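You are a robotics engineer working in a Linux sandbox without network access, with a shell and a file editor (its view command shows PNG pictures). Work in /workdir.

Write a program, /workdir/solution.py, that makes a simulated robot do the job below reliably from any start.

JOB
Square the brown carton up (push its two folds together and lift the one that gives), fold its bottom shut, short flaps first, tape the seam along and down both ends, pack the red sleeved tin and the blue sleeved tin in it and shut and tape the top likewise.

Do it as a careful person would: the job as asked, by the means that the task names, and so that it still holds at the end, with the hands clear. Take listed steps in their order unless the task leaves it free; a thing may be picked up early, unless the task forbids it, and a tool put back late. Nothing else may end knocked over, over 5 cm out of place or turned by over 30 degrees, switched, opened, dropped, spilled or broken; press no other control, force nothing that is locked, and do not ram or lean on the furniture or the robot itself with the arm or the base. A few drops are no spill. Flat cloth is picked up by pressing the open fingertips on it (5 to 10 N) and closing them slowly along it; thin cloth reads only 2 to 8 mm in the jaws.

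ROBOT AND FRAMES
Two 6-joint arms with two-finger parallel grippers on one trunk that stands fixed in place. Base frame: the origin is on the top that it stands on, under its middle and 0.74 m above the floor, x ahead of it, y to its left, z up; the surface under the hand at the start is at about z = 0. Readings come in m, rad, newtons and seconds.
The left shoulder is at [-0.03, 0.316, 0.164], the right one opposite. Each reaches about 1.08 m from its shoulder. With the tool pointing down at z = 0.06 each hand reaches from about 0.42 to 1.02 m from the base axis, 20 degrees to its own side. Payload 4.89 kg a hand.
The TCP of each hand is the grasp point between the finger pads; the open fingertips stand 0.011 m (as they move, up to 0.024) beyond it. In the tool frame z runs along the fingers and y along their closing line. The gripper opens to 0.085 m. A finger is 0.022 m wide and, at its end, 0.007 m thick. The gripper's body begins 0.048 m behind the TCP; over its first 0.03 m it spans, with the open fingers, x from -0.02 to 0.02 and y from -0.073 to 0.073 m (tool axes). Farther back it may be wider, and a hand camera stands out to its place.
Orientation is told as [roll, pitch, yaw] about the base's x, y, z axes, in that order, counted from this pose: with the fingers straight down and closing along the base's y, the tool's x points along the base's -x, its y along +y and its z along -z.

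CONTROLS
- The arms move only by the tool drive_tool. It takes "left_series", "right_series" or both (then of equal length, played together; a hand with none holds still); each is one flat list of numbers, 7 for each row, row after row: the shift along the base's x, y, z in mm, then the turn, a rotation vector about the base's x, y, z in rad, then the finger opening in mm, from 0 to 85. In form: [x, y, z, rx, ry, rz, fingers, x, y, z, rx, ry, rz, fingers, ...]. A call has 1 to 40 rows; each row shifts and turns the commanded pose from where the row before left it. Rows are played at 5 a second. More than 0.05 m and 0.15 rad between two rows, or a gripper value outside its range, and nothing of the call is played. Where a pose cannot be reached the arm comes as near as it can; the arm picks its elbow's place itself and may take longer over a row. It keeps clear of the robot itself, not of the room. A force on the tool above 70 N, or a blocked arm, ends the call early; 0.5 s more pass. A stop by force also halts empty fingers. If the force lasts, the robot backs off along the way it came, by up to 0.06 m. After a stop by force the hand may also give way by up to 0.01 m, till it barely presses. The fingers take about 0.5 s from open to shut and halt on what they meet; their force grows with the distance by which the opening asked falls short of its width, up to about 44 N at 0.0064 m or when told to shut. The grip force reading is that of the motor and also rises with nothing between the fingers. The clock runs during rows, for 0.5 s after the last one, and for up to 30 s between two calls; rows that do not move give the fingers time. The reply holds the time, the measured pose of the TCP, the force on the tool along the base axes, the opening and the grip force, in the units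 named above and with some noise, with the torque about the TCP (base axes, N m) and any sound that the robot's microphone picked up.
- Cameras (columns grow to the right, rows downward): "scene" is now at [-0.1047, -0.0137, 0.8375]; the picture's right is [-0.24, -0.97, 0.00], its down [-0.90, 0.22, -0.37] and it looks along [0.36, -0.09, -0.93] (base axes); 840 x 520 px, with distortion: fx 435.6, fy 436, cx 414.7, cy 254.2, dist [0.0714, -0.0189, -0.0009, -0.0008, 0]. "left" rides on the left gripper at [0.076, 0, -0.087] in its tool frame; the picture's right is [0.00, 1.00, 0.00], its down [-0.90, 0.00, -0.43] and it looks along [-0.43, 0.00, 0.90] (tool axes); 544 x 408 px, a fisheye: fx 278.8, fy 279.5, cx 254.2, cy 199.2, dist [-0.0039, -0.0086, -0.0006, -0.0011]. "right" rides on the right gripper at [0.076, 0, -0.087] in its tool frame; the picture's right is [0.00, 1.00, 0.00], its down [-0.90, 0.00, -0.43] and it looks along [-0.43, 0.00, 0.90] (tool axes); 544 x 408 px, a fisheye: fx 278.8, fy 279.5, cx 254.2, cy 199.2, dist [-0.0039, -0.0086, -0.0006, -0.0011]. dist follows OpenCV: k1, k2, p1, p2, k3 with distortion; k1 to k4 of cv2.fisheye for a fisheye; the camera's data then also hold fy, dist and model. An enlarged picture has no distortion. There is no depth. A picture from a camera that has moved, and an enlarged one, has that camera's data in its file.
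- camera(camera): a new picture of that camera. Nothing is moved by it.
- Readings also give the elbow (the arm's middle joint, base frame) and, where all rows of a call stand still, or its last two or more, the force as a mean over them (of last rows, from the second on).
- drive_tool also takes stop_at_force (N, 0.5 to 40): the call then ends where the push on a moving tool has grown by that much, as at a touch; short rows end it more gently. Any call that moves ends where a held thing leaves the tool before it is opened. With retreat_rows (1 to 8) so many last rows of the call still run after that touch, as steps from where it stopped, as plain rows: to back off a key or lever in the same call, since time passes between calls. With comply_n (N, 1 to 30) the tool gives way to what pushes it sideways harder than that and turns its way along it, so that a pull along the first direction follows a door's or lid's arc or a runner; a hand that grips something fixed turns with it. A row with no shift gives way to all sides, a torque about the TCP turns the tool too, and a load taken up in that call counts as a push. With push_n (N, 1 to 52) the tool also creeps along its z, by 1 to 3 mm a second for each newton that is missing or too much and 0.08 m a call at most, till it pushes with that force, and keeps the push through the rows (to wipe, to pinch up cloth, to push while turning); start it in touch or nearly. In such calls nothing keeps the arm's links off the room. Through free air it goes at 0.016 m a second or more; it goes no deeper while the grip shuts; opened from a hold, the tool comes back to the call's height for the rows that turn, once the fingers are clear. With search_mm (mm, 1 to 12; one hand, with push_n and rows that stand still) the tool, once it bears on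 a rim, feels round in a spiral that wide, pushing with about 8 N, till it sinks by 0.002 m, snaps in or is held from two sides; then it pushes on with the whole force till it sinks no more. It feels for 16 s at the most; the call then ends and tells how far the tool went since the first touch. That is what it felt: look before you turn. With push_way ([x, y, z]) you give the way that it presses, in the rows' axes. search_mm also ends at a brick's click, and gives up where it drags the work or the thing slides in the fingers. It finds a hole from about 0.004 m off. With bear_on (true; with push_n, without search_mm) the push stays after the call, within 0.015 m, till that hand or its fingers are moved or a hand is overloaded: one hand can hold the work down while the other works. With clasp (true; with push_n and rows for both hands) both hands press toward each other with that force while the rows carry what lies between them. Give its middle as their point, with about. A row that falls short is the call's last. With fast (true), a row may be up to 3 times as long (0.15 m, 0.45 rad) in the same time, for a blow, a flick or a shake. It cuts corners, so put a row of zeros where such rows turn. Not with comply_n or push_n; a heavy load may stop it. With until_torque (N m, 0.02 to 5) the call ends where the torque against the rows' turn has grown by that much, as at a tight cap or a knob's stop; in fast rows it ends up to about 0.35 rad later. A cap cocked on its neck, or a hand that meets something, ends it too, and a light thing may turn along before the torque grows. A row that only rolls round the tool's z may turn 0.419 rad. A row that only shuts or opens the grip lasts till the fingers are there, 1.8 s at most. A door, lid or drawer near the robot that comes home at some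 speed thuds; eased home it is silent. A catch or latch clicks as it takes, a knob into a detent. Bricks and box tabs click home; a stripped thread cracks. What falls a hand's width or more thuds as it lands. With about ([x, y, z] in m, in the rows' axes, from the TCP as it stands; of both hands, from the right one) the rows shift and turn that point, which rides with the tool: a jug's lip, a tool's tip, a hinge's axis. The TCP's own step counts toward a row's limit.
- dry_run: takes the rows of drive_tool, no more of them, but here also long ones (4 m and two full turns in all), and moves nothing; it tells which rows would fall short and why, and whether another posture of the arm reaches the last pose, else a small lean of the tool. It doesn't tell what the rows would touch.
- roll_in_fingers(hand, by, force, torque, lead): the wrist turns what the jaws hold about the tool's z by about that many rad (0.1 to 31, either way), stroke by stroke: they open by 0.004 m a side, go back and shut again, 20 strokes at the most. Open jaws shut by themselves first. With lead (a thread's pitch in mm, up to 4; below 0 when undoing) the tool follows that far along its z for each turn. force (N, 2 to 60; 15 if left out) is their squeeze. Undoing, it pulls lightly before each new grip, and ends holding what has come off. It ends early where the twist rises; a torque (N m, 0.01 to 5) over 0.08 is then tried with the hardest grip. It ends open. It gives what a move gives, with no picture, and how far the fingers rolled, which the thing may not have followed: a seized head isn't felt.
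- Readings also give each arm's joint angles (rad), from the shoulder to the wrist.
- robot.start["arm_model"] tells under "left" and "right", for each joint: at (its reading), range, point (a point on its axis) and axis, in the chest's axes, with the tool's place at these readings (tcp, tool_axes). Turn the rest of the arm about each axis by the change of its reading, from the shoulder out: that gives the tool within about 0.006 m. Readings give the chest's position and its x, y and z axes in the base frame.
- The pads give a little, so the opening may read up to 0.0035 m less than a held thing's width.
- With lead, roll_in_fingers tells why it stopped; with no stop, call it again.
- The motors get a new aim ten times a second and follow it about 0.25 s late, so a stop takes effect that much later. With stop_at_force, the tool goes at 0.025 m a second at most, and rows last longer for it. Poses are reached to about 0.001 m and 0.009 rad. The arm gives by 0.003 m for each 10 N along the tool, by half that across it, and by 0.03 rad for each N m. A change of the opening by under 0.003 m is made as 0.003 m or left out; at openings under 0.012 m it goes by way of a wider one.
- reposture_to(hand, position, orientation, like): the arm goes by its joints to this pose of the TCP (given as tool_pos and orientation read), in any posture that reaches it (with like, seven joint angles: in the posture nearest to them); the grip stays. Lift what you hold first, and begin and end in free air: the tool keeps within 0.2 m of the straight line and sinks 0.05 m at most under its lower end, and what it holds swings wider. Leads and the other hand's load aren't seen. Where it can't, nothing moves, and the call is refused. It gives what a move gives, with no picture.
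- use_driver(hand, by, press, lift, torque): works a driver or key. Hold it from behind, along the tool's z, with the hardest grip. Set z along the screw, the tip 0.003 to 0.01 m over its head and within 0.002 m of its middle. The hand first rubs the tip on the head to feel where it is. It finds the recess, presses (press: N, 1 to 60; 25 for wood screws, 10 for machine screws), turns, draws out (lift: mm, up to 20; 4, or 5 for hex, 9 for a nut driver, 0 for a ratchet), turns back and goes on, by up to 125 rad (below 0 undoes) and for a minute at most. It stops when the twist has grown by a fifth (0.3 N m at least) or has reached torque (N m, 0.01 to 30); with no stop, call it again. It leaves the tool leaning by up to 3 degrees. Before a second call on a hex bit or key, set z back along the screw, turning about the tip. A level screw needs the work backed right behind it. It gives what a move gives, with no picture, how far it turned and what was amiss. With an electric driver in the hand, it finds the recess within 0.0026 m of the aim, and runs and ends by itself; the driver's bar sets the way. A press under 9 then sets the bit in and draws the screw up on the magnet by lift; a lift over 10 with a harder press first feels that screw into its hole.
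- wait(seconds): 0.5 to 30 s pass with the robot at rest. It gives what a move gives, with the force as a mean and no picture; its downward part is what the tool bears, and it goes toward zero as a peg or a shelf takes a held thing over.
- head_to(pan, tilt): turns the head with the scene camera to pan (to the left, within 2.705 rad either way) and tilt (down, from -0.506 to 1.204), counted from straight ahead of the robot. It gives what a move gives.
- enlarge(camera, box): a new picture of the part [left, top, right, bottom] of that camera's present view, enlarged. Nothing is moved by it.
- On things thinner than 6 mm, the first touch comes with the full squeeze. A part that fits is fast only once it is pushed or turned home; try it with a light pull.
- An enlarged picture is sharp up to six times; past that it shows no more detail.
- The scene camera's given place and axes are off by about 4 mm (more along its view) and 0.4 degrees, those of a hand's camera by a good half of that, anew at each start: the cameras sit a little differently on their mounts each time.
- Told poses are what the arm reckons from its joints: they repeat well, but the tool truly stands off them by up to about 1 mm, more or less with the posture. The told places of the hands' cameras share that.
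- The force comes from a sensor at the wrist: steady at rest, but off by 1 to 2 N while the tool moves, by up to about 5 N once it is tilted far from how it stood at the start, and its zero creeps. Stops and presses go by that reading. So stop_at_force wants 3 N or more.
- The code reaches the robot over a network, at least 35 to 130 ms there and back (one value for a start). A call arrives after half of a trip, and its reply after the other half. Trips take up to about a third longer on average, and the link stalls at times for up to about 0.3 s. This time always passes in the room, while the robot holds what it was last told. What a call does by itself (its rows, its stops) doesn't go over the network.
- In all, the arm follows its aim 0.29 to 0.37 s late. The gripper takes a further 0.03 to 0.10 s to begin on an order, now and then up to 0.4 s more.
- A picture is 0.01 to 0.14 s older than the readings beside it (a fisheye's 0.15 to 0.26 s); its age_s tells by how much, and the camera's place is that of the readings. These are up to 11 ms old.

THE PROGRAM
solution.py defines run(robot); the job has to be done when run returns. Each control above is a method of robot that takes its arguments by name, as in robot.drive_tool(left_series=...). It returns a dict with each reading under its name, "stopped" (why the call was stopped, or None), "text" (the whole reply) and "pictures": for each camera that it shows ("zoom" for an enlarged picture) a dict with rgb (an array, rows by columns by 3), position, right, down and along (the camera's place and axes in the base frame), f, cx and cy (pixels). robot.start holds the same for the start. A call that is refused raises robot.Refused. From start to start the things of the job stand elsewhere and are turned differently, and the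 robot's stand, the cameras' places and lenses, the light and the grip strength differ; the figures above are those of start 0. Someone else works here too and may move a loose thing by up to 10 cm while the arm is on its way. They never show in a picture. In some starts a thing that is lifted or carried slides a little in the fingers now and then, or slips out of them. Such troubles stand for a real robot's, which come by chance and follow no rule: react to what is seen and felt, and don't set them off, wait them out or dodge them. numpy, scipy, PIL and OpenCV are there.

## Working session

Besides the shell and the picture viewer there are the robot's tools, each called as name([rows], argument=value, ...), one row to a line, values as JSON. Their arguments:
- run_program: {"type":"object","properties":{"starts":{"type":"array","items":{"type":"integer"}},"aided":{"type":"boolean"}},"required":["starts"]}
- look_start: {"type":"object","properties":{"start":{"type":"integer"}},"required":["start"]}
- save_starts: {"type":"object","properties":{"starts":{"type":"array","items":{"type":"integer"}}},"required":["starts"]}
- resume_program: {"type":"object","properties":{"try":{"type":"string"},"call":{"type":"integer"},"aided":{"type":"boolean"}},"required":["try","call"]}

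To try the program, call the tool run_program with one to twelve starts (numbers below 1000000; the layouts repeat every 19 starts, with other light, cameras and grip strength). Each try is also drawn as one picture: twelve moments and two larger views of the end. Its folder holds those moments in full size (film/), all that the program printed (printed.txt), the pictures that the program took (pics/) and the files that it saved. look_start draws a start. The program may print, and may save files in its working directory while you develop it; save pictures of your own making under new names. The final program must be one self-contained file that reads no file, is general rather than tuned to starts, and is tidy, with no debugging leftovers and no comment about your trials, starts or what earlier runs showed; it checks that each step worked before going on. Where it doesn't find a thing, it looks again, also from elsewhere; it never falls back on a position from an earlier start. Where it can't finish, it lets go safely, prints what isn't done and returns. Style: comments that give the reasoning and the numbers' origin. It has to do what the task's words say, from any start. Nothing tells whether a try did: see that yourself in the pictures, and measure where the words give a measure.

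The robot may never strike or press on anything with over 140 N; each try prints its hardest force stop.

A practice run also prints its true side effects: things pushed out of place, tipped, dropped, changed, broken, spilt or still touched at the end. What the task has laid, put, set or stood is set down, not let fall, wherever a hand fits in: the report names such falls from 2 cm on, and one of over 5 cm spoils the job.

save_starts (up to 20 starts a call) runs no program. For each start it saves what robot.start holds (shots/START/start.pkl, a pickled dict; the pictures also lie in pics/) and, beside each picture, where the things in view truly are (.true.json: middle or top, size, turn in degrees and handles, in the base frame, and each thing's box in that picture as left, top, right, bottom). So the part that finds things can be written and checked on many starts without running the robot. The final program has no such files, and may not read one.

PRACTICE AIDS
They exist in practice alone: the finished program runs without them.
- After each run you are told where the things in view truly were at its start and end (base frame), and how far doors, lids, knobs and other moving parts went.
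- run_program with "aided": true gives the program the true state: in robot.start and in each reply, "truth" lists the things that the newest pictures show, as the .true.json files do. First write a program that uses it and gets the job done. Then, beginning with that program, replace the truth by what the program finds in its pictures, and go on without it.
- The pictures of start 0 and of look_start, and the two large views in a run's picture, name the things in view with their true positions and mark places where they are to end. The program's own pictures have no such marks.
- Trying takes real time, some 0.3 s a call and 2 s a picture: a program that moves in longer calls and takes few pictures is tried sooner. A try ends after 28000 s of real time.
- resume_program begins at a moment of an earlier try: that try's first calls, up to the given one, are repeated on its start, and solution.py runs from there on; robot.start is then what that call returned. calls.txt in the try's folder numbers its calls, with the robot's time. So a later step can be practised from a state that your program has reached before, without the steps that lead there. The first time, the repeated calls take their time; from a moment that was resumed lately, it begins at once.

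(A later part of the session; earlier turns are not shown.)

View /workdir/v/a.png

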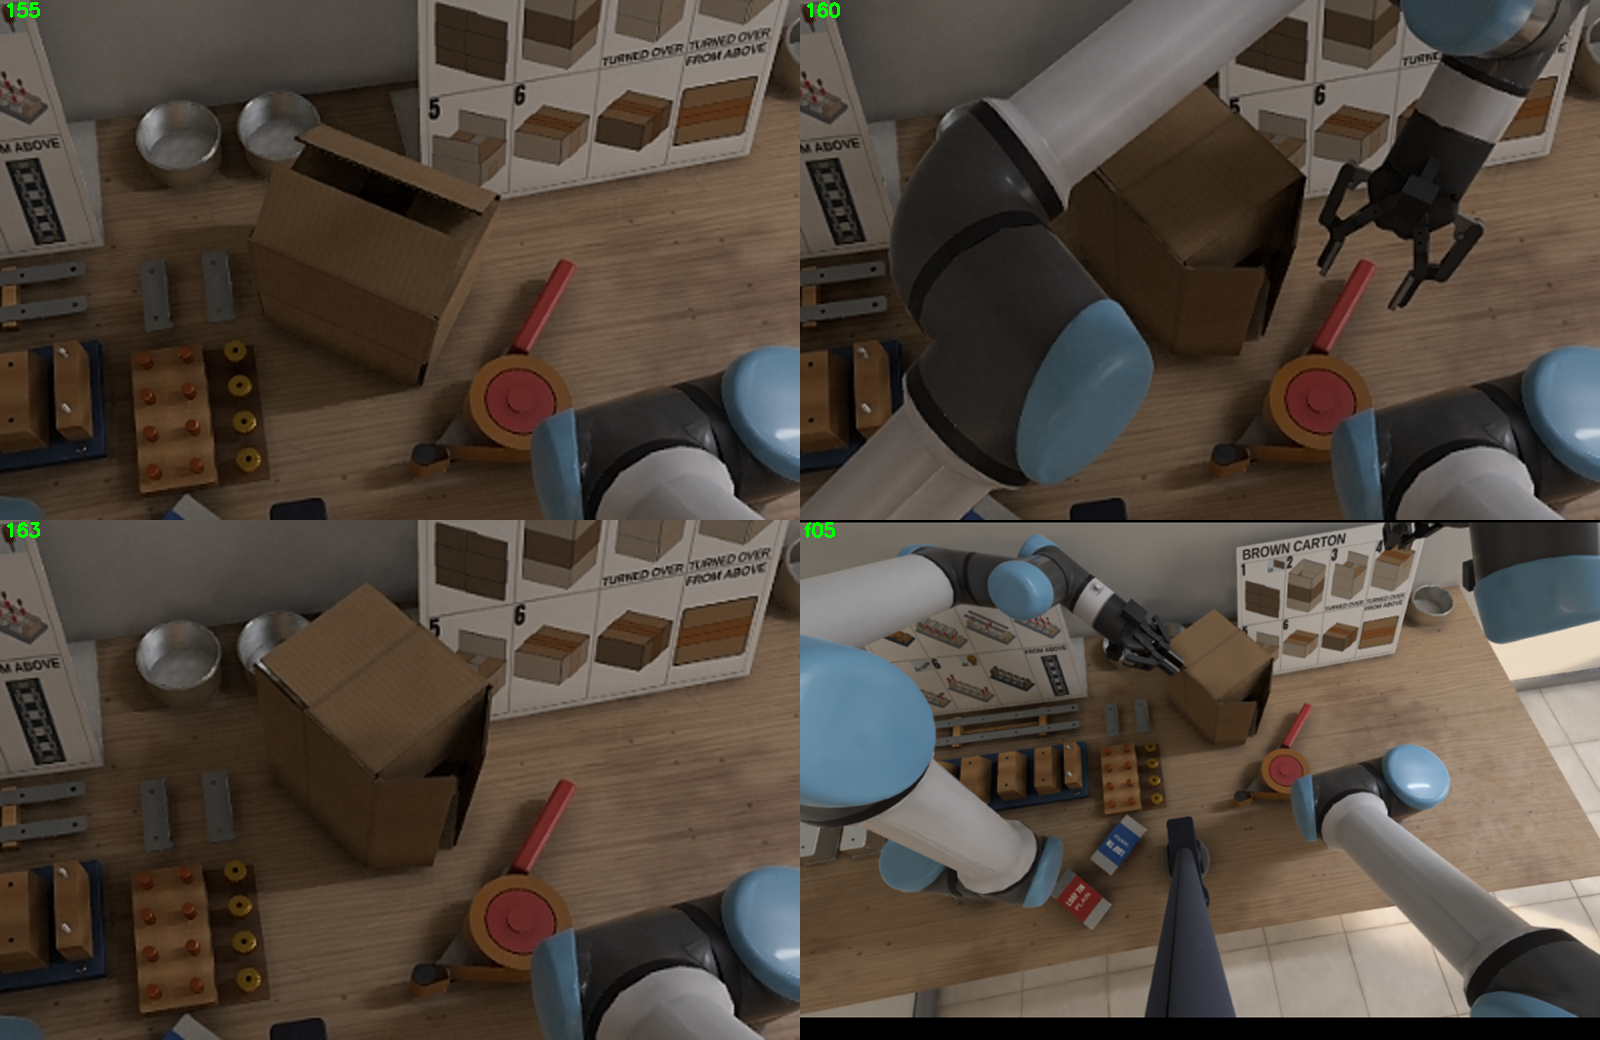

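```bash
cd /workdir && sed -n 1,134p src/c_things.py
```

```text
# ----------------------------------------------------------------------------------------- things

# The carton: 0.2 x 0.15 x 0.1 m inside, of 4 mm card, its flaps hinged at the card's inner face.
CARD, FLAP = 0.004, 0.075
INNER = np.array([0.1, 0.075, 0.05])   # half sizes
OUTER = INNER + CARD
# Lying flat, its frame is at the middle of the wide wall that lies on the table, x towards the fold
# that gives and y towards its top. The other fold stays on the table.
FIXED_FOLD, GIVING_FOLD, FLAT_HALF_WIDTH = -0.1, 0.25, INNER[2] + FLAP
FLAT_MIDDLE = (FIXED_FOLD + GIVING_FOLD) / 2
UPPER_WALL = np.array([INNER[0] - 0.005, FLAT_HALF_WIDTH + 0.01, 2 * CARD])   # half sizes, short of the hands; a mere touch bends its flaps

# A tin's frame is on the table under its middle, x along it.
TIN = np.array([0.0585, 0.0285, 0.021])   # half sizes
TINS = "red tin", "blue tin"

# The tape gun lies on its side. Its frame is on the table under the middle of its outline, x to the
# nose, y to the roll's side.
ROLLER, ROLLER_RADIUS = np.array([0.141, -0.05, 0.029]), 0.0125
HANDLE_LINE, HANDLE_WIDTH = -0.018, 0.022
GUN_BALLS = np.array(
    [[0.141, -0.05, z, 0.0135] for z in (0.012, 0.029, 0.046)] + [[0.115, -0.035, z, 0.02] for z in (0.018, 0.04)]
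    + [[0.085, -0.025, 0.029, 0.034], [-0.015, -0.025, 0.025, 0.033]]
    + [[0.033 + 0.028 * cos(a), 0.0095 + 0.028 * sin(a), 0.029, 0.033] for a in range(0, 360, 60)]
    + [[x, HANDLE_LINE, 0.029, 0.018] for x in np.arange(-0.14, -0.03, 0.025)])
TIN_BALLS = np.array([[x, y, TIN[2], 0.024] for x in (-0.04, 0, 0.04) for y in (-0.01, 0.01)])
BALLS = {"gun": GUN_BALLS, **{name: TIN_BALLS for name in TINS}}
WIDTHS = {"gun": (0.015, 0.029), **{name: (0.035, 0.064) for name in TINS}}   # in the jaws; a fallen tin may lie on its side

# Blocks of the loose things: middle and half sizes.
BLOCKS = {"gun": [([0.033, 0.0095, 0.029], [0.05, 0.05, 0.029]), ([0.11, -0.035, 0.029], [0.045, 0.028, 0.029]),
                  ([-0.085, HANDLE_LINE, 0.027], [0.068, 0.012, 0.02])],
          "carton": [([FLAT_MIDDLE, 0, 0.006], [0.175, FLAT_HALF_WIDTH, 0.006])],
          **{name: [(TIN[2] * Z, TIN)] for name in TINS}}


def blocks_of(name, place):
    return [(place @ pose(middle), np.array(half)) for middle, half in BLOCKS[name]]


def load_of(name, grip):
    """A held thing as balls in the tool frame; `grip` is the tool's pose in the thing's frame."""
    return laid_out(inverse(grip), BALLS[name])[0]


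def footprint(x_from, x_to, half_width, step=0.025):
    """A rectangle on the table as a grid of points (balls without size)."""
    return np.array([[x, y, 0.005, 0] for x in sweep(x_from, x_to, step) for y in sweep(-half_width, half_width, step)])


CARTON_POINTS = footprint(FIXED_FOLD, GIVING_FOLD, FLAT_HALF_WIDTH)


FLAP_SIDES = X, -X, Y, -Y   # the short flaps, then the long ones


class Box:
    """The opened carton. Its frame is at the middle of its walls, x along the seams, z to its top."""

    def __init__(self, frame, shut=(), folded=(0, 0, 0, 0), angle=90):
        self.shut = shut       # the ends that are taped: -1 the bottom, 1 the top
        self.folded = folded   # how far each upper flap is folded in
        self.angle = angle     # between its walls
        self.low, self.high = (end * (OUTER + Z * (0 if end in shut else FLAP - CARD)) for end in (-1, 1))
        self.frame = raised(frame, -self.lowest(frame))
        self.upper_end = round(frame[2, 2])   # 0 while it lies on a wall
        self.flat_ends = shut + (self.upper_end,) * (min(folded[2:]) > 80)   # only tape keeps long flaps that far down

    def but(self, **changes):
        return Box(**{"frame": self.frame, "shut": self.shut, "folded": self.folded, "angle": self.angle, **changes})

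    def lowest(self, frame):
        return apply(frame, list(product(*zip(self.low, self.high))))[:, 2].min()

    def points(self):
        """A grid through the box with its flaps, as balls without size in its own frame."""
        return np.array([[*point, 0] for point in product(*[sweep(low, high, 0.04) for low, high in zip(self.low, self.high)])])

    def ground(self):
        """The frame on the table under it with x along the seam, pointing away from the robot or to its left."""
        x, y, yaw = table_place(self.frame)
        return on_table(x, y, 45 + wrapped(yaw - 45, 180))

    def top(self):
        """Height of the upper long flaps' outside once they are shut."""
        return self.frame[2, 3] + OUTER[2]

    def long_flap(self, side):
        """For the upper long flap on one side of the ground frame: its crease's pose, y outward, and its angle."""
        crease = self.ground() @ on_table(0, 0, 90 - 90 * side) @ pose([0, INNER[1], self.top() - CARD])
        return crease, self.folded[2 if crease[:3, 1] @ self.frame[:3, 1] > 0 else 3]

    def solid(self):
        return [(self.frame @ pose((self.low + self.high) / 2), (self.high - self.low) / 2)]

    def walls(self):
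        """Blocks for the box standing open at the top, with all its upper flaps up."""
        height = (self.top() - CARD + FLAP) / 2
        return [(self.ground() @ pose(side * axis * (OUTER - CARD / 2) + Z * height),
                 OUTER * (X + Y - axis) + axis * CARD / 2 + Z * height) for axis in (X, Y) for side in (1, -1)]

    def body(self, *extras):
        """Blocks for the standing box up to its shut upper flaps, and more given in its ground frame."""
        parts = [(Z * self.top() / 2, OUTER * (X + Y) + Z * self.top() / 2), *extras]
        return [(self.ground() @ pose(middle), np.array(half)) for middle, half in parts]

    def roofed(self):
        """Blocks for the standing box with its upper long flaps sprung back half way."""
        return self.body(([0, 0, self.top()], [INNER[0], 0.04, 0.05]))

    def blocks(self):
        return self.roofed() if min(self.folded[2:]) > 40 else self.solid()

    def plates(self):
        """The walls, flaps and taped ends, each as a corner and the two sides from there; and the edges that show."""
        half = INNER + CARD / 2
        slant = 2 * half[1] * (X * cos(self.angle) - Y * sin(self.angle))   # the wall at +y stays where it is
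        behind, ahead = half * (Y - X), half * (Y + X)
        feet = (ahead + slant, ahead), (behind, behind + slant), (ahead, behind), (behind + slant, ahead + slant)
        plates = [(a - half * Z, b - a, 2 * half * Z) for a, b in feet]
        edges = [(a - half * Z, a + half * Z) for a, _ in feet]
        for end in (1, -1):
            if end in self.flat_ends:
                plates.append((behind + end * half * Z, ahead - behind, slant))
                edges += [(a + end * half * Z, b + end * half * Z) for a, b in feet]
                continue
            for (a, b), side, angle in zip(feet, FLAP_SIDES, self.folded if end == self.upper_end else (0, 0, 0, 0)):
                hinge = end * Z * (INNER[2] - CARD * abs(side[0]))   # the short flaps' creases lie lower
                a, b, flap = a + hinge, b + hinge, FLAP * (end * Z * cos(angle) - side * sin(angle))
                plates.append((a, b - a, flap))
                edges += [(a + flap, b + flap), (a, a + flap), (b, b + flap)] + [(a, b)] * int(angle > 25)
        return np.array(plates), edges
```

```bash
cd /workdir && cat > /tmp/e77.py <<'E'
exec(open('/tmp/ed1.py').read())
sub('c_things.py','''        return self.body(([0, 0, self.top()], [INNER[0], 0.04, 0.05]))''',
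'''        slope = pose(0 * Z, turn(X, 52)) @ pose([0, CARD / 2, FLAP / 2])
        return self.body() + [(self.long_flap(side)[0] @ slope, np.array([INNER[0], CARD, FLAP / 2])) for side in (1, -1)]''')
cut('b_arm.py','''        def clearance(joints):''','''        corners = find_path''','''        def clearance(joints):
            balls, own = arm.body(joints, max(opening, arm.width), arm.load)
            room = np.minimum(self.room_at(balls), balls[..., 2] - balls[..., 3])
            room[:, np.argmax(BALL_PART == FINGERS):] -= 0.008   # the fingertips outreach their balls, and a load may droop
            # A wrist over its own base would leave the first joint's angle open for the controller.
            reach = (UPPER_ARM * np.sin(joints[:, 1]) + FOREARM * np.sin(joints[:, 1] + joints[:, 2])
                     + WRIST * np.cos(joints[:, 1] + joints[:, 2] - joints[:, 3]))
            return np.column_stack([room[:, BALL_COUNTS[0]:], own, room_between(balls, other), reach - 0.05])

        if clearance(goal[None]).min() < -0.025:
            raise Trouble(f"the {arm.side} arm's goal is not free")
''')
sub('a_geo.py','''    clearance maps points to the room left there. The path keeps `margin`, except near its ends,
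    which may be tighter, and less the longer the search takes; `spread` is the scale of each coordinate.''',
'''    clearance maps points to the room that each part has there; `spread` is the scale of each
    coordinate. The path keeps `margin`, though less the longer the search takes, and less for a
    part near an end of the path where that part has less.''')
sub('a_geo.py','''        ramp = np.minimum(ends[0] + 0.02 * length(points - start), ends[1] + 0.02 * length(points - goal))
        return np.cumprod(clearance(points) > np.minimum(least, ramp - 0.002)).mean()''',
'''        ramp = np.minimum(*(room + 2 * least * length(points - end)[:, None] for room, end in zip(ends, (start, goal))))
        return np.cumprod((clearance(points) > np.minimum(least, ramp - 0.002)).all(1)).mean()''')
sub('e_job.py','''lambda places: room_at([on_table(*place) for place in places]), start''','''lambda places: room_at([on_table(*place) for place in places])[:, None], start''')
sub('e_job.py','''        self.held["left"] = "gun", grip, spot
''','')
E
python /tmp/e77.py; sed -i 's/^S.Cell.way_to=w$/S.Cell.way_to=w; f0=S.find_path\nimport time\ndef f(*a):\n    t=time.time(); r=f0(*a)\n    if time.time()-t>4: out.append("SLOW%.0f"%(time.time()-t))\n    return r\nS.find_path=f/' /tmp/k2.py; echo 6 5 14 0 13 18 4 11 | tr ' ' '\n' | OMP_NUM_THREADS=1 timeout 570 xargs -P2 -n1 python /tmp/k2.py 2>&1 | sed 's/np.float64//g; s/ low0.0[0-9]*//g' | cut -c1-300
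```

```text
6  OK sim 883 cpu 136 n21   W[0.32,-0.12,55.0] S[0.3,-0.11,-86.0,-0.11] T[0.33,-0.12,25.0]+1 38s ['gunway0'] {'e the carton': 5} 
     6 ['r n33 top0.09', 'l n19 top0.13 up-0.00', 'l n28 top0.29 up-0.11', 'l n22 top0.13 up-0.00', 'l n26 top0.28 up-0.22', 'r n33 top0.12']
5  OK sim 923 cpu 138 n22   W[0.34,-0.07,45.0] S[0.28,-0.08,-83.0,-0.08] T[0.33,-0.08,25.0]+1 15s ['gunway0']  [('tape the top', ['tape', 'travel'], (-0.001, 'links-Oshoulder', 'left'))]
     5 ['r n32 top0.30', 'SLOW7', 'l n38 top0.13 up0.00', 'SLOW12', 'l n80 top0.28 up0.13', 'SLOW10', 'l n68 top0.14 up-0.05', 'l n42 top0.31 up0.02', 'r n31 top0.16']
0  OK sim 852 cpu 125 n21   W[0.3,-0.02,45.0] S[0.28,-0.06,-83.0,-0.06] T[0.31,-0.04,25.0]+1 23s ['gunway0']  
     0 ['r n34 top0.28', 'l n18 top0.13 up-0.00', 'l n38 top0.36 up-0.01', 'l n18 top0.08 up-0.00', 'l n28 top0.28 up0.05', 'r n28 top0.24']
14  OK sim 909 cpu 149 n23   W[0.3,-0.02,45.0] S[0.26,-0.02,-83.0,-0.06] T[0.23,-0.08,25.0]+1 25s ['gunway0', 'gunway16', 'gunway24']  
     14 ['r n31 top0.28', 'SLOW4', 'l n35 top0.22 up-0.05', 'l n37 top0.28 up0.04', 'r n35 top0.23', 'SLOW8', 'l n26 top0.11 up-0.04', 'l n26 top0.29 up-0.02', 'SLOW7']
18  OK sim 898 cpu 59 n22   W[0.29,-0.0,45.0] S[0.23,-0.04,-76.0,-0.08] T[0.28,-0.04,25.0]+1 19s ['gunway24', 'gunway16']  
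     18 ['SLOW7', 'l n22 top0.19 up0.00', 'l n34 top0.32 up0.10', 'l n23 top0.10 up-0.00', 'l n25 top0.22 up0.08', 'SLOW5']
13  OK sim 912 cpu 161 n23   W[0.3,-0.02,45.0] S[0.23,-0.04,-76.0,-0.08] T[0.26,-0.08,25.0]+1 27s ['gunway0', 'gunway32', 'gunway56']  
     13 ['r n32 top0.26', 'l n18 top0.16 up-0.00', 'l n38 top0.37 up-0.00', 'r n25 top0.10', 'SLOW6', 'l n27 top0.15 up-0.14', 'l n34 top0.36 up-0.21', 'SLOW10']
4  OK sim 928 cpu 90 n21   W[0.34,-0.07,45.0] S[0.33,-0.1,-90.0,-0.1] T[0.31,-0.08,5.0]+1 22s ['gunway216', 'gunway160']  
     4 ['SLOW20', 'l n18 top0.17 up-0.00', 'l n27 top0.34 up0.08', 'l n21 top0.14 up-0.04', 'l n23 top0.25 up0.01', 'SLOW22']
11  OK sim 863 cpu 117 n21   W[0.34,-0.07,45.0] S[0.33,-0.1,-90.0,-0.1] T[0.33,-0.08,25.0]+1 23s ['gunway0']  
     11 ['r n30 top0.07', 'l n17 top0.13 up-0.00', 'l n24 top0.28 up0.08', 'l n18 top0.08 up-0.00', 'l n23 top0.21 up-0.07', 'r n30 top0.07']
```

```bash
cd /workdir && python - <<'E'
exec(open('/tmp/ed1.py').read())
cut('b_arm.py','''            fine = arm.shape(np.linspace(a, b''','''                    poses.append(this)''','''            joints = np.linspace(a, b, int(np.abs(b - a).max() / 0.01) + 2)
            fine, paces = arm.shape(joints)[0], np.clip(clearance(joints).min(1) / 0.025, 0.4, 1)   # slower where it is tight
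            for this, following, pace in zip(fine, fine[1:], paces):
                if (apart(poses[-1], following) > pace * np.array([0.044, 0.135])).any():
''')
E
(OMP_NUM_THREADS=1 dev/kall.sh > /tmp/kall.txt 2>&1 &) ; sed -n 1,330p src/d_see.py | grep -nE '^(def|class) |^    def ' | head -60; sed -n '/^class Eyes/,$p' src/d_see.py; cat dev/surv.py
```

```text
11:class Picture:
14:    def __init__(self, data, hiding, mount=np.eye(4)):
23:    def project(self, points):
40:    def hide(self, balls):
51:    def sample(self, points, blur):
63:def step_of(colour, strength):
68:def any_step(inside, on, outside):
72:def dark_line(strength):
76:def any_edge(*colours):
84:def straight(a, b, outward, pieces):
91:def circle(middle, radius, pieces):
97:def joined(*edges):
101:class Outline:
104:    def __init__(self, *groups, possible=lambda frames: True):
108:    def score(self, picture, frames, width, groups=None):
121:    def refine(self, picture, frame, width, reach=(0, 0), plane=np.eye(4)):
141:    def search(self, picture, points, pivots, yaws, width):
157:class TinOutline(Outline):
160:    def __init__(self, colour):
165:    def edges(colour, length, width, height, sleeve=0.0355):
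173:    def score(self, *where, **options):
181:def gun_outline():
193:def carton_outline():
204:def box_outline(box, picture, clutter=None):
206:    def possible(frames):
221:def fit_box(picture, box, reach=(0, 0), clutter=None):
229:def best_fit(picture, shapes, *search):
233:def find_box(picture, shapes, clutter, plain=1):
240:def best_shape(picture, shape_at, expected, angles):
242:    def merit(angle):
250:def fit_shape(picture, box):
260:def shows_tape(picture, box, *stretches):
278:def leaflet_outline():
285:def leaflet_block(place):
294:def table_colour(colours, seen):
299:def find(picture, name, near=None):
320:def without_gun(picture, name, places):
329:def find_again(picture, name, places):
class Eyes:
    """Takes pictures and finds the things in them."""

    def __init__(self, cell):
        self.cell, self.robot = cell, cell.robot
        self.mount = np.eye(4)   # the scene camera's true pose in its told one
        self.pan = self.overview = None
        self.doubted = {}        # the place at which a thing was missed at the last check

    def clear_view(self, pan=HEAD_PANS[0]):
        self.cell.fold_back(*self.cell.arms)
        if pan != self.pan:
            self.robot.head_to(pan=pan, tilt=HEAD_TILT)
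            self.pan = pan

    def scene_picture(self, data):
        return Picture(data, np.vstack([POST_BALLS, *[arm.balls() + [0, 0, 0, 0.012] for arm in self.cell.arms]]), self.mount)

    def glance(self):
        """A picture past the arms, wherever they are."""
        return self.scene_picture(self.robot.camera(camera="scene")["pictures"]["scene"])

    def look(self, pan=HEAD_PANS[0]):
        self.clear_view(pan)
        return self.glance()

    def calibrate(self):
        """Correct the scene camera by the blue caps on the arms' bases; untold, it is off by 1 cm on the table."""
        self.clear_view()
        picture = self.overview = Picture(self.robot.camera(camera="scene")["pictures"]["scene"], NO_LOAD)
        points, outward = circle(0 * Z, 1, 16)
        outline = Outline((any_step, (points * CAP_RADII, outward)))
        caps = [outline.refine(picture, pose(cap), 0.004, (0.024, 0)) for cap in CAPS]
        if min(score for _, score in caps) > FOUND:
            true, shown = ((np.array(points) - picture.position) @ picture.rotation for points in (CAPS, [cap[:3, 3] for cap, _ in caps]))
            # The least turn and shift, weighed by their told spreads, that bring both caps within half a millimetre.
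            error = least_squares(lambda error: [*np.cross(unit(Rotation.from_rotvec(error[:3]).apply(shown)), true - error[3:]).ravel() / 0.0005,
                                                 *error / [0.007, 0.007, 0.007, 0.004, 0.004, 0.008]], np.zeros(6)).x
            self.mount = pose(error[3:], Rotation.from_rotvec(error[:3]).as_matrix())

    def close_up(self, middle, radius):
        """An enlarged part of the scene camera's view."""
        self.clear_view()
        whole = self.overview
        centre, half = whole.project(middle), radius * whole.focal[0] / norm(middle - whole.position)
        size = whole.image.shape[1::-1]
        box = np.clip([centre - half, centre + half], 0, size).ravel()
        return self.scene_picture(self.robot.enlarge(camera="scene", box=[int(edge) for edge in box])["pictures"]["zoom"])

    def hand_picture(self, arm):
        self.cell.wait(0.5)   # its pictures are up to 0.26 s old
        fingers = [[*apply(arm.tool, [0, side * (arm.width / 2 + out), along]), radius] for side in (1, -1)
                   for out, along, radius in ((0.004, 0.01, 0.014), (0.008, -0.008, 0.016), (0.016, -0.03, 0.022), (-0.02, -0.068, 0.025))]
        hiding = np.vstack([fingers, POST_BALLS, self.cell.other(arm).balls()])
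        return Picture(self.robot.camera(camera=arm.side)["pictures"][arm.side], hiding)

    def views(self):
        """Pictures of the table from ever other places."""
        for pan in HEAD_PANS:
            yield self.look(pan)
        left, right = self.cell.arms
        for arm, x, y in ((left, 0.54, -0.03), (right, 0.4, -0.45), (right, 0.3, -0.7), (left, 0.2, 0.08), (left, 0.4, 0.25)):
            with suppress(Trouble):
                self.cell.travel(arm, pose([x, y, 0.36], TOOL_DOWN))
                yield self.hand_picture(arm)

    def find_things(self, names, known):
        """The places of loose things, and the pictures that it took. `known` are the places of others."""
        places, scores, pictures = {}, dict.fromkeys(sorted(names, key=lambda name: name != "gun"), FOUND), []
        for picture in self.views():
            pictures.append(picture)
            for name in scores:
                place, score = find(without_gun(picture, name, {**known, **places}), name) if scores[name] < SURE else (None, 0)
                if score > scores[name]:
                    places[name], scores[name] = place, score
            if min(scores.values()) > SURE:
                break
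        if len(places) < len(names):
            raise Trouble("could not find the " + " and the ".join(sorted(set(names) - set(places))))
        return places, pictures

    def survey(self):
        """Find the loose things, and note all else on the bench as things to keep clear of."""
        cell = self.cell
        # Until the bench has been seen, the hands keep above the leaflets' height and go no farther ahead.
        cell.drive({arm: [raised(arm.aim, max(0, 0.42 - arm.aim[2, 3]))] for arm in cell.arms})
        cell.blocks["bench"] = [(pose([0.75, 0, 0]), np.array([0.5, 2, 0.3])),
                                (pose(X * (max(arm.tool[0, 3] for arm in cell.arms) + 0.25)), np.array([0.1, 2, 2]))]
        self.calibrate()
        places, pictures = self.find_things(list(OUTLINES), {})
        pictures = [picture for picture in pictures if picture.model != "fisheye"]
        leaflets = [place for picture in pictures for place in find_leaflets(picture)]
        cell.clutter = clutter_map(pictures, places, leaflets)
        if leaflets:   # their stands are 17 cm deep, so the wall is no nearer than that behind them
            wall = pose(X * (max(place[0, 3] for place in leaflets) + 0.27)), np.array([0.1, 2, 2])
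            cell.blocks["bench"] = [wall, *map(leaflet_block, leaflets)]
        return places

    def check(self, name, place, is_gone):
        """Stop if a look past or from a hand misses a thing; but not twice running at a place that a clear view has confirmed."""
        before = self.doubted.pop(name, None)
        if (before is None or apart(before, place)[0] > 0.012) and is_gone():
            self.doubted[name] = place
            raise Trouble(f"the {name} is not where it was")

    def loose_thing(self, name, places, arm):
        """Where a thing is that a hand is lined up on; someone may have moved it meanwhile."""
        place, score = find_again(self.hand_picture(arm), name, places)
        self.check(name, places[name], lambda: score < FAINT)
        return places[name] if score < FAINT or is_near(place, places[name], 0.007, 3.5) else place   # that is this camera's own error

    def grip_on_gun(self, arm, grip):
        """The tool's pose in the frame of the gun that it holds, which may have pivoted and slid between the pads."""
        picture, pads = self.hand_picture(arm), pose(arm.tool[:3, 3], axes(arm.tool[:3, 1], arm.tool[:3, 0]))
        near, far = (OUTLINES["gun"].refine(picture, arm.tool @ inverse(grip), 0.003, reach, pads) for reach in ((0.003, 4), (0.024, 16)))
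        gun, score = far if far[1] > near[1] + 0.04 else near
        if score < FOUND:
            raise Trouble("the gun does not show in the fingers")
        return inverse(gun) @ arm.tool

    def flat_carton(self, place):
        """Where exactly the flat carton is, which was seen at this place."""
        return OUTLINES["carton"].refine(self.close_up(apply(place, FLAT_MIDDLE * X), 0.26), place, 0.004, (0.008, 2))[0]

    def box(self, picture, shapes):
        """Where the box is and what shape it has, from this picture or else from others; and a close-up of it."""
        for picture in chain([picture], self.views()):
            box, score = find_box(picture, shapes, self.cell.clutter)
            if score > BOX_FOUND:
                picture = self.close_up(box.frame[:3, 3], 0.22)
                # Card against card shows little, so it takes the close-up to tell which flaps are folded.
                box = best_fit(picture, [box.but(folded=folded) for folded in {shape.folded for shape in shapes}])[0]
                return fit_box(picture, fit_shape(picture, box))[0], picture
        raise Trouble("could not find the box")

    def tins_in(self, box, arm):
        """The tins whose sleeves show on the floor of the box, to a hand above it."""
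        points = footprint(-INNER[0] + 0.01, INNER[0] - 0.01, INNER[1] - 0.01, 0.004)[:, :3] + Z * 2 * TIN[2]
        colours, seen = self.hand_picture(arm).sample(apply(box.ground(), points), 0.002)
        colours = colours[seen > 0.95] - np.median(colours[seen > 0.95], 0)
        # A sleeve's top is a sixth of that area; a third of one will do.
        return {name for name, colour in zip(TINS, (RED, BLUE / 1.5)) if (colours @ colour > 0.5).sum() > len(points) / 18}

# run the real survey offline on saved pictures -> /workdir/dev/surv/K.pkl
import sys; sys.path.insert(0,'/workdir/dev')
from see import *
import os,kmock
os.makedirs('/workdir/dev/surv',exist_ok=True)
def survey(r):
    k=int(r.split('start')[-1])%19; rob=kmock.Rob(k); rob.step=''; D=xlib.loadpic(sorted(glob.glob(r+'/pics/00[56]_scene.png'))[0])
    rob.head_to=lambda **kw: None; rob.camera=lambda camera: {'pictures':{'scene':D}}
    job=S.Job(rob); job.survey(); return k,job
if __name__=='__main__':
  for r in sorted(glob.glob('/workdir/runs/035*'))+sorted(glob.glob('/workdir/runs/038*')):
    if int(r.split('start')[-1])%19==2 or (sys.argv[1:] and str(int(r.split('start')[-1])%19) not in sys.argv[1:]): continue
    t0=time.time(); k,job=survey(r); th=lay.layout(k)[2]; o=''
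    for n,tn,d in(('red tin','red sleeved tin',90),('blue tin','blue sleeved tin',90),('carton','brown carton',0),('gun','red tape gun',0)):
        e=S.table_place(job.places[n])-np.array(th[tn])-[0,0,d]; o+=' | %s (%.1f %.1f %.1f)'%(n,e[0]*1000,e[1]*1000,S.wrapped(e[2],180 if d else 360))
    print(k,'%.1fs'%(time.time()-t0),o,len(job.cell.blocks['bench']),flush=True)
    pickle.dump((job.places,job.cell.blocks['bench'],job.cell.clutter),open('/workdir/dev/surv/%d.pkl'%k,'wb'))
```

look_start(start=2)

```text
time: 0.0
left_tool_pos: [0.5605, -0.0271, 0.3288]
left_orientation: [0.0, 0.0, 0.0]
left_wrist_force: [0.0, 0.0, 0.0]
left_wrist_torque: [0.0, 0.0, 0.0]
left_grip_width: 0.0852
left_grip_force: 0.0
left_joint angles: [0.529, 0.401, 0.0, 1.131, 1.532, 1.571, 0.527]
left_elbow: [0.2, 0.33, 0.555]
right_tool_pos: [0.2073, -0.92, 0.2905]
right_orientation: [0.002, 0.0, 0.0]
right_wrist_force: [0.0, 0.0, 0.0]
right_wrist_torque: [0.0, 0.0, 0.0]
right_grip_width: 0.0852
right_grip_force: 0.0
right_joint angles: [-1.545, 0.038, 0.0, 1.676, 1.712, 1.571, -1.545]
right_elbow: [0.0669, -0.436, 0.5889]
chest position: [0.0, -0.0002, 0.164]
chest axes: [[1.0, -0.0002, 0.0], [0.0002, 1.0, 0.0], [0.0, 0.0, 1.0]]
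head pan, tilt: [-0.822, 1.1]
pictures: runs/077_start2/pics/000_scene.png, runs/077_start2/pics/000_right.png, runs/077_start2/pics/000_left.png
```

```bash
cat /tmp/kall.txt | tail -60; cd /workdir; wc -l src/*; ls runs | tail -20
```

```text
   230 src/a_geo.py
   395 src/b_arm.py
   135 src/c_things.py
   543 src/d_see.py
  1110 src/e_job.py
  2413 total
075_start139
075_start140
075_start141
075_start147
075_start151
075_start152
075_start158
076_start153
076_start155
076_start156
076_start157
076_start163
076_start165
076_start166
076_start170
076_start171
076_start176
076_start177
076_start196
077_start2
```

```bash
cd /workdir; ps aux | grep -E 'python|kall' | head; cat dev/kall.sh; ls -la /tmp/kall.txt /tmp/kall* 
```

```text
agent    18035  0.0  0.1   5260  4228 ?        S    20:47   0:00 /bin/bash dev/kall.sh
agent    18043  0.0  0.0   3528  2412 ?        S    20:47   0:00 xargs -P2 -n1 python dev/kmock.py
agent    18095  0.0  0.0   4320  2652 ?        S    20:48   0:00 grep -E python|kall
#!/bin/bash
cd /workdir; L=${@:-0 1 3 4 5 6 7 8 9 10 11 12 13 14 15 16 17 18}
echo $L | tr ' ' '\n' | OMP_NUM_THREADS=1 xargs -P2 -n1 python dev/kmock.py 2>&1 | sort -n | sed 's/np.float64//g' | cut -c1-${W:-400}
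-rw-r--r-- 1 agent agent 0 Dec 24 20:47 /tmp/kall.txt
-rw-r--r-- 1 agent agent 0 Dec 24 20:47 /tmp/kall.txt
```

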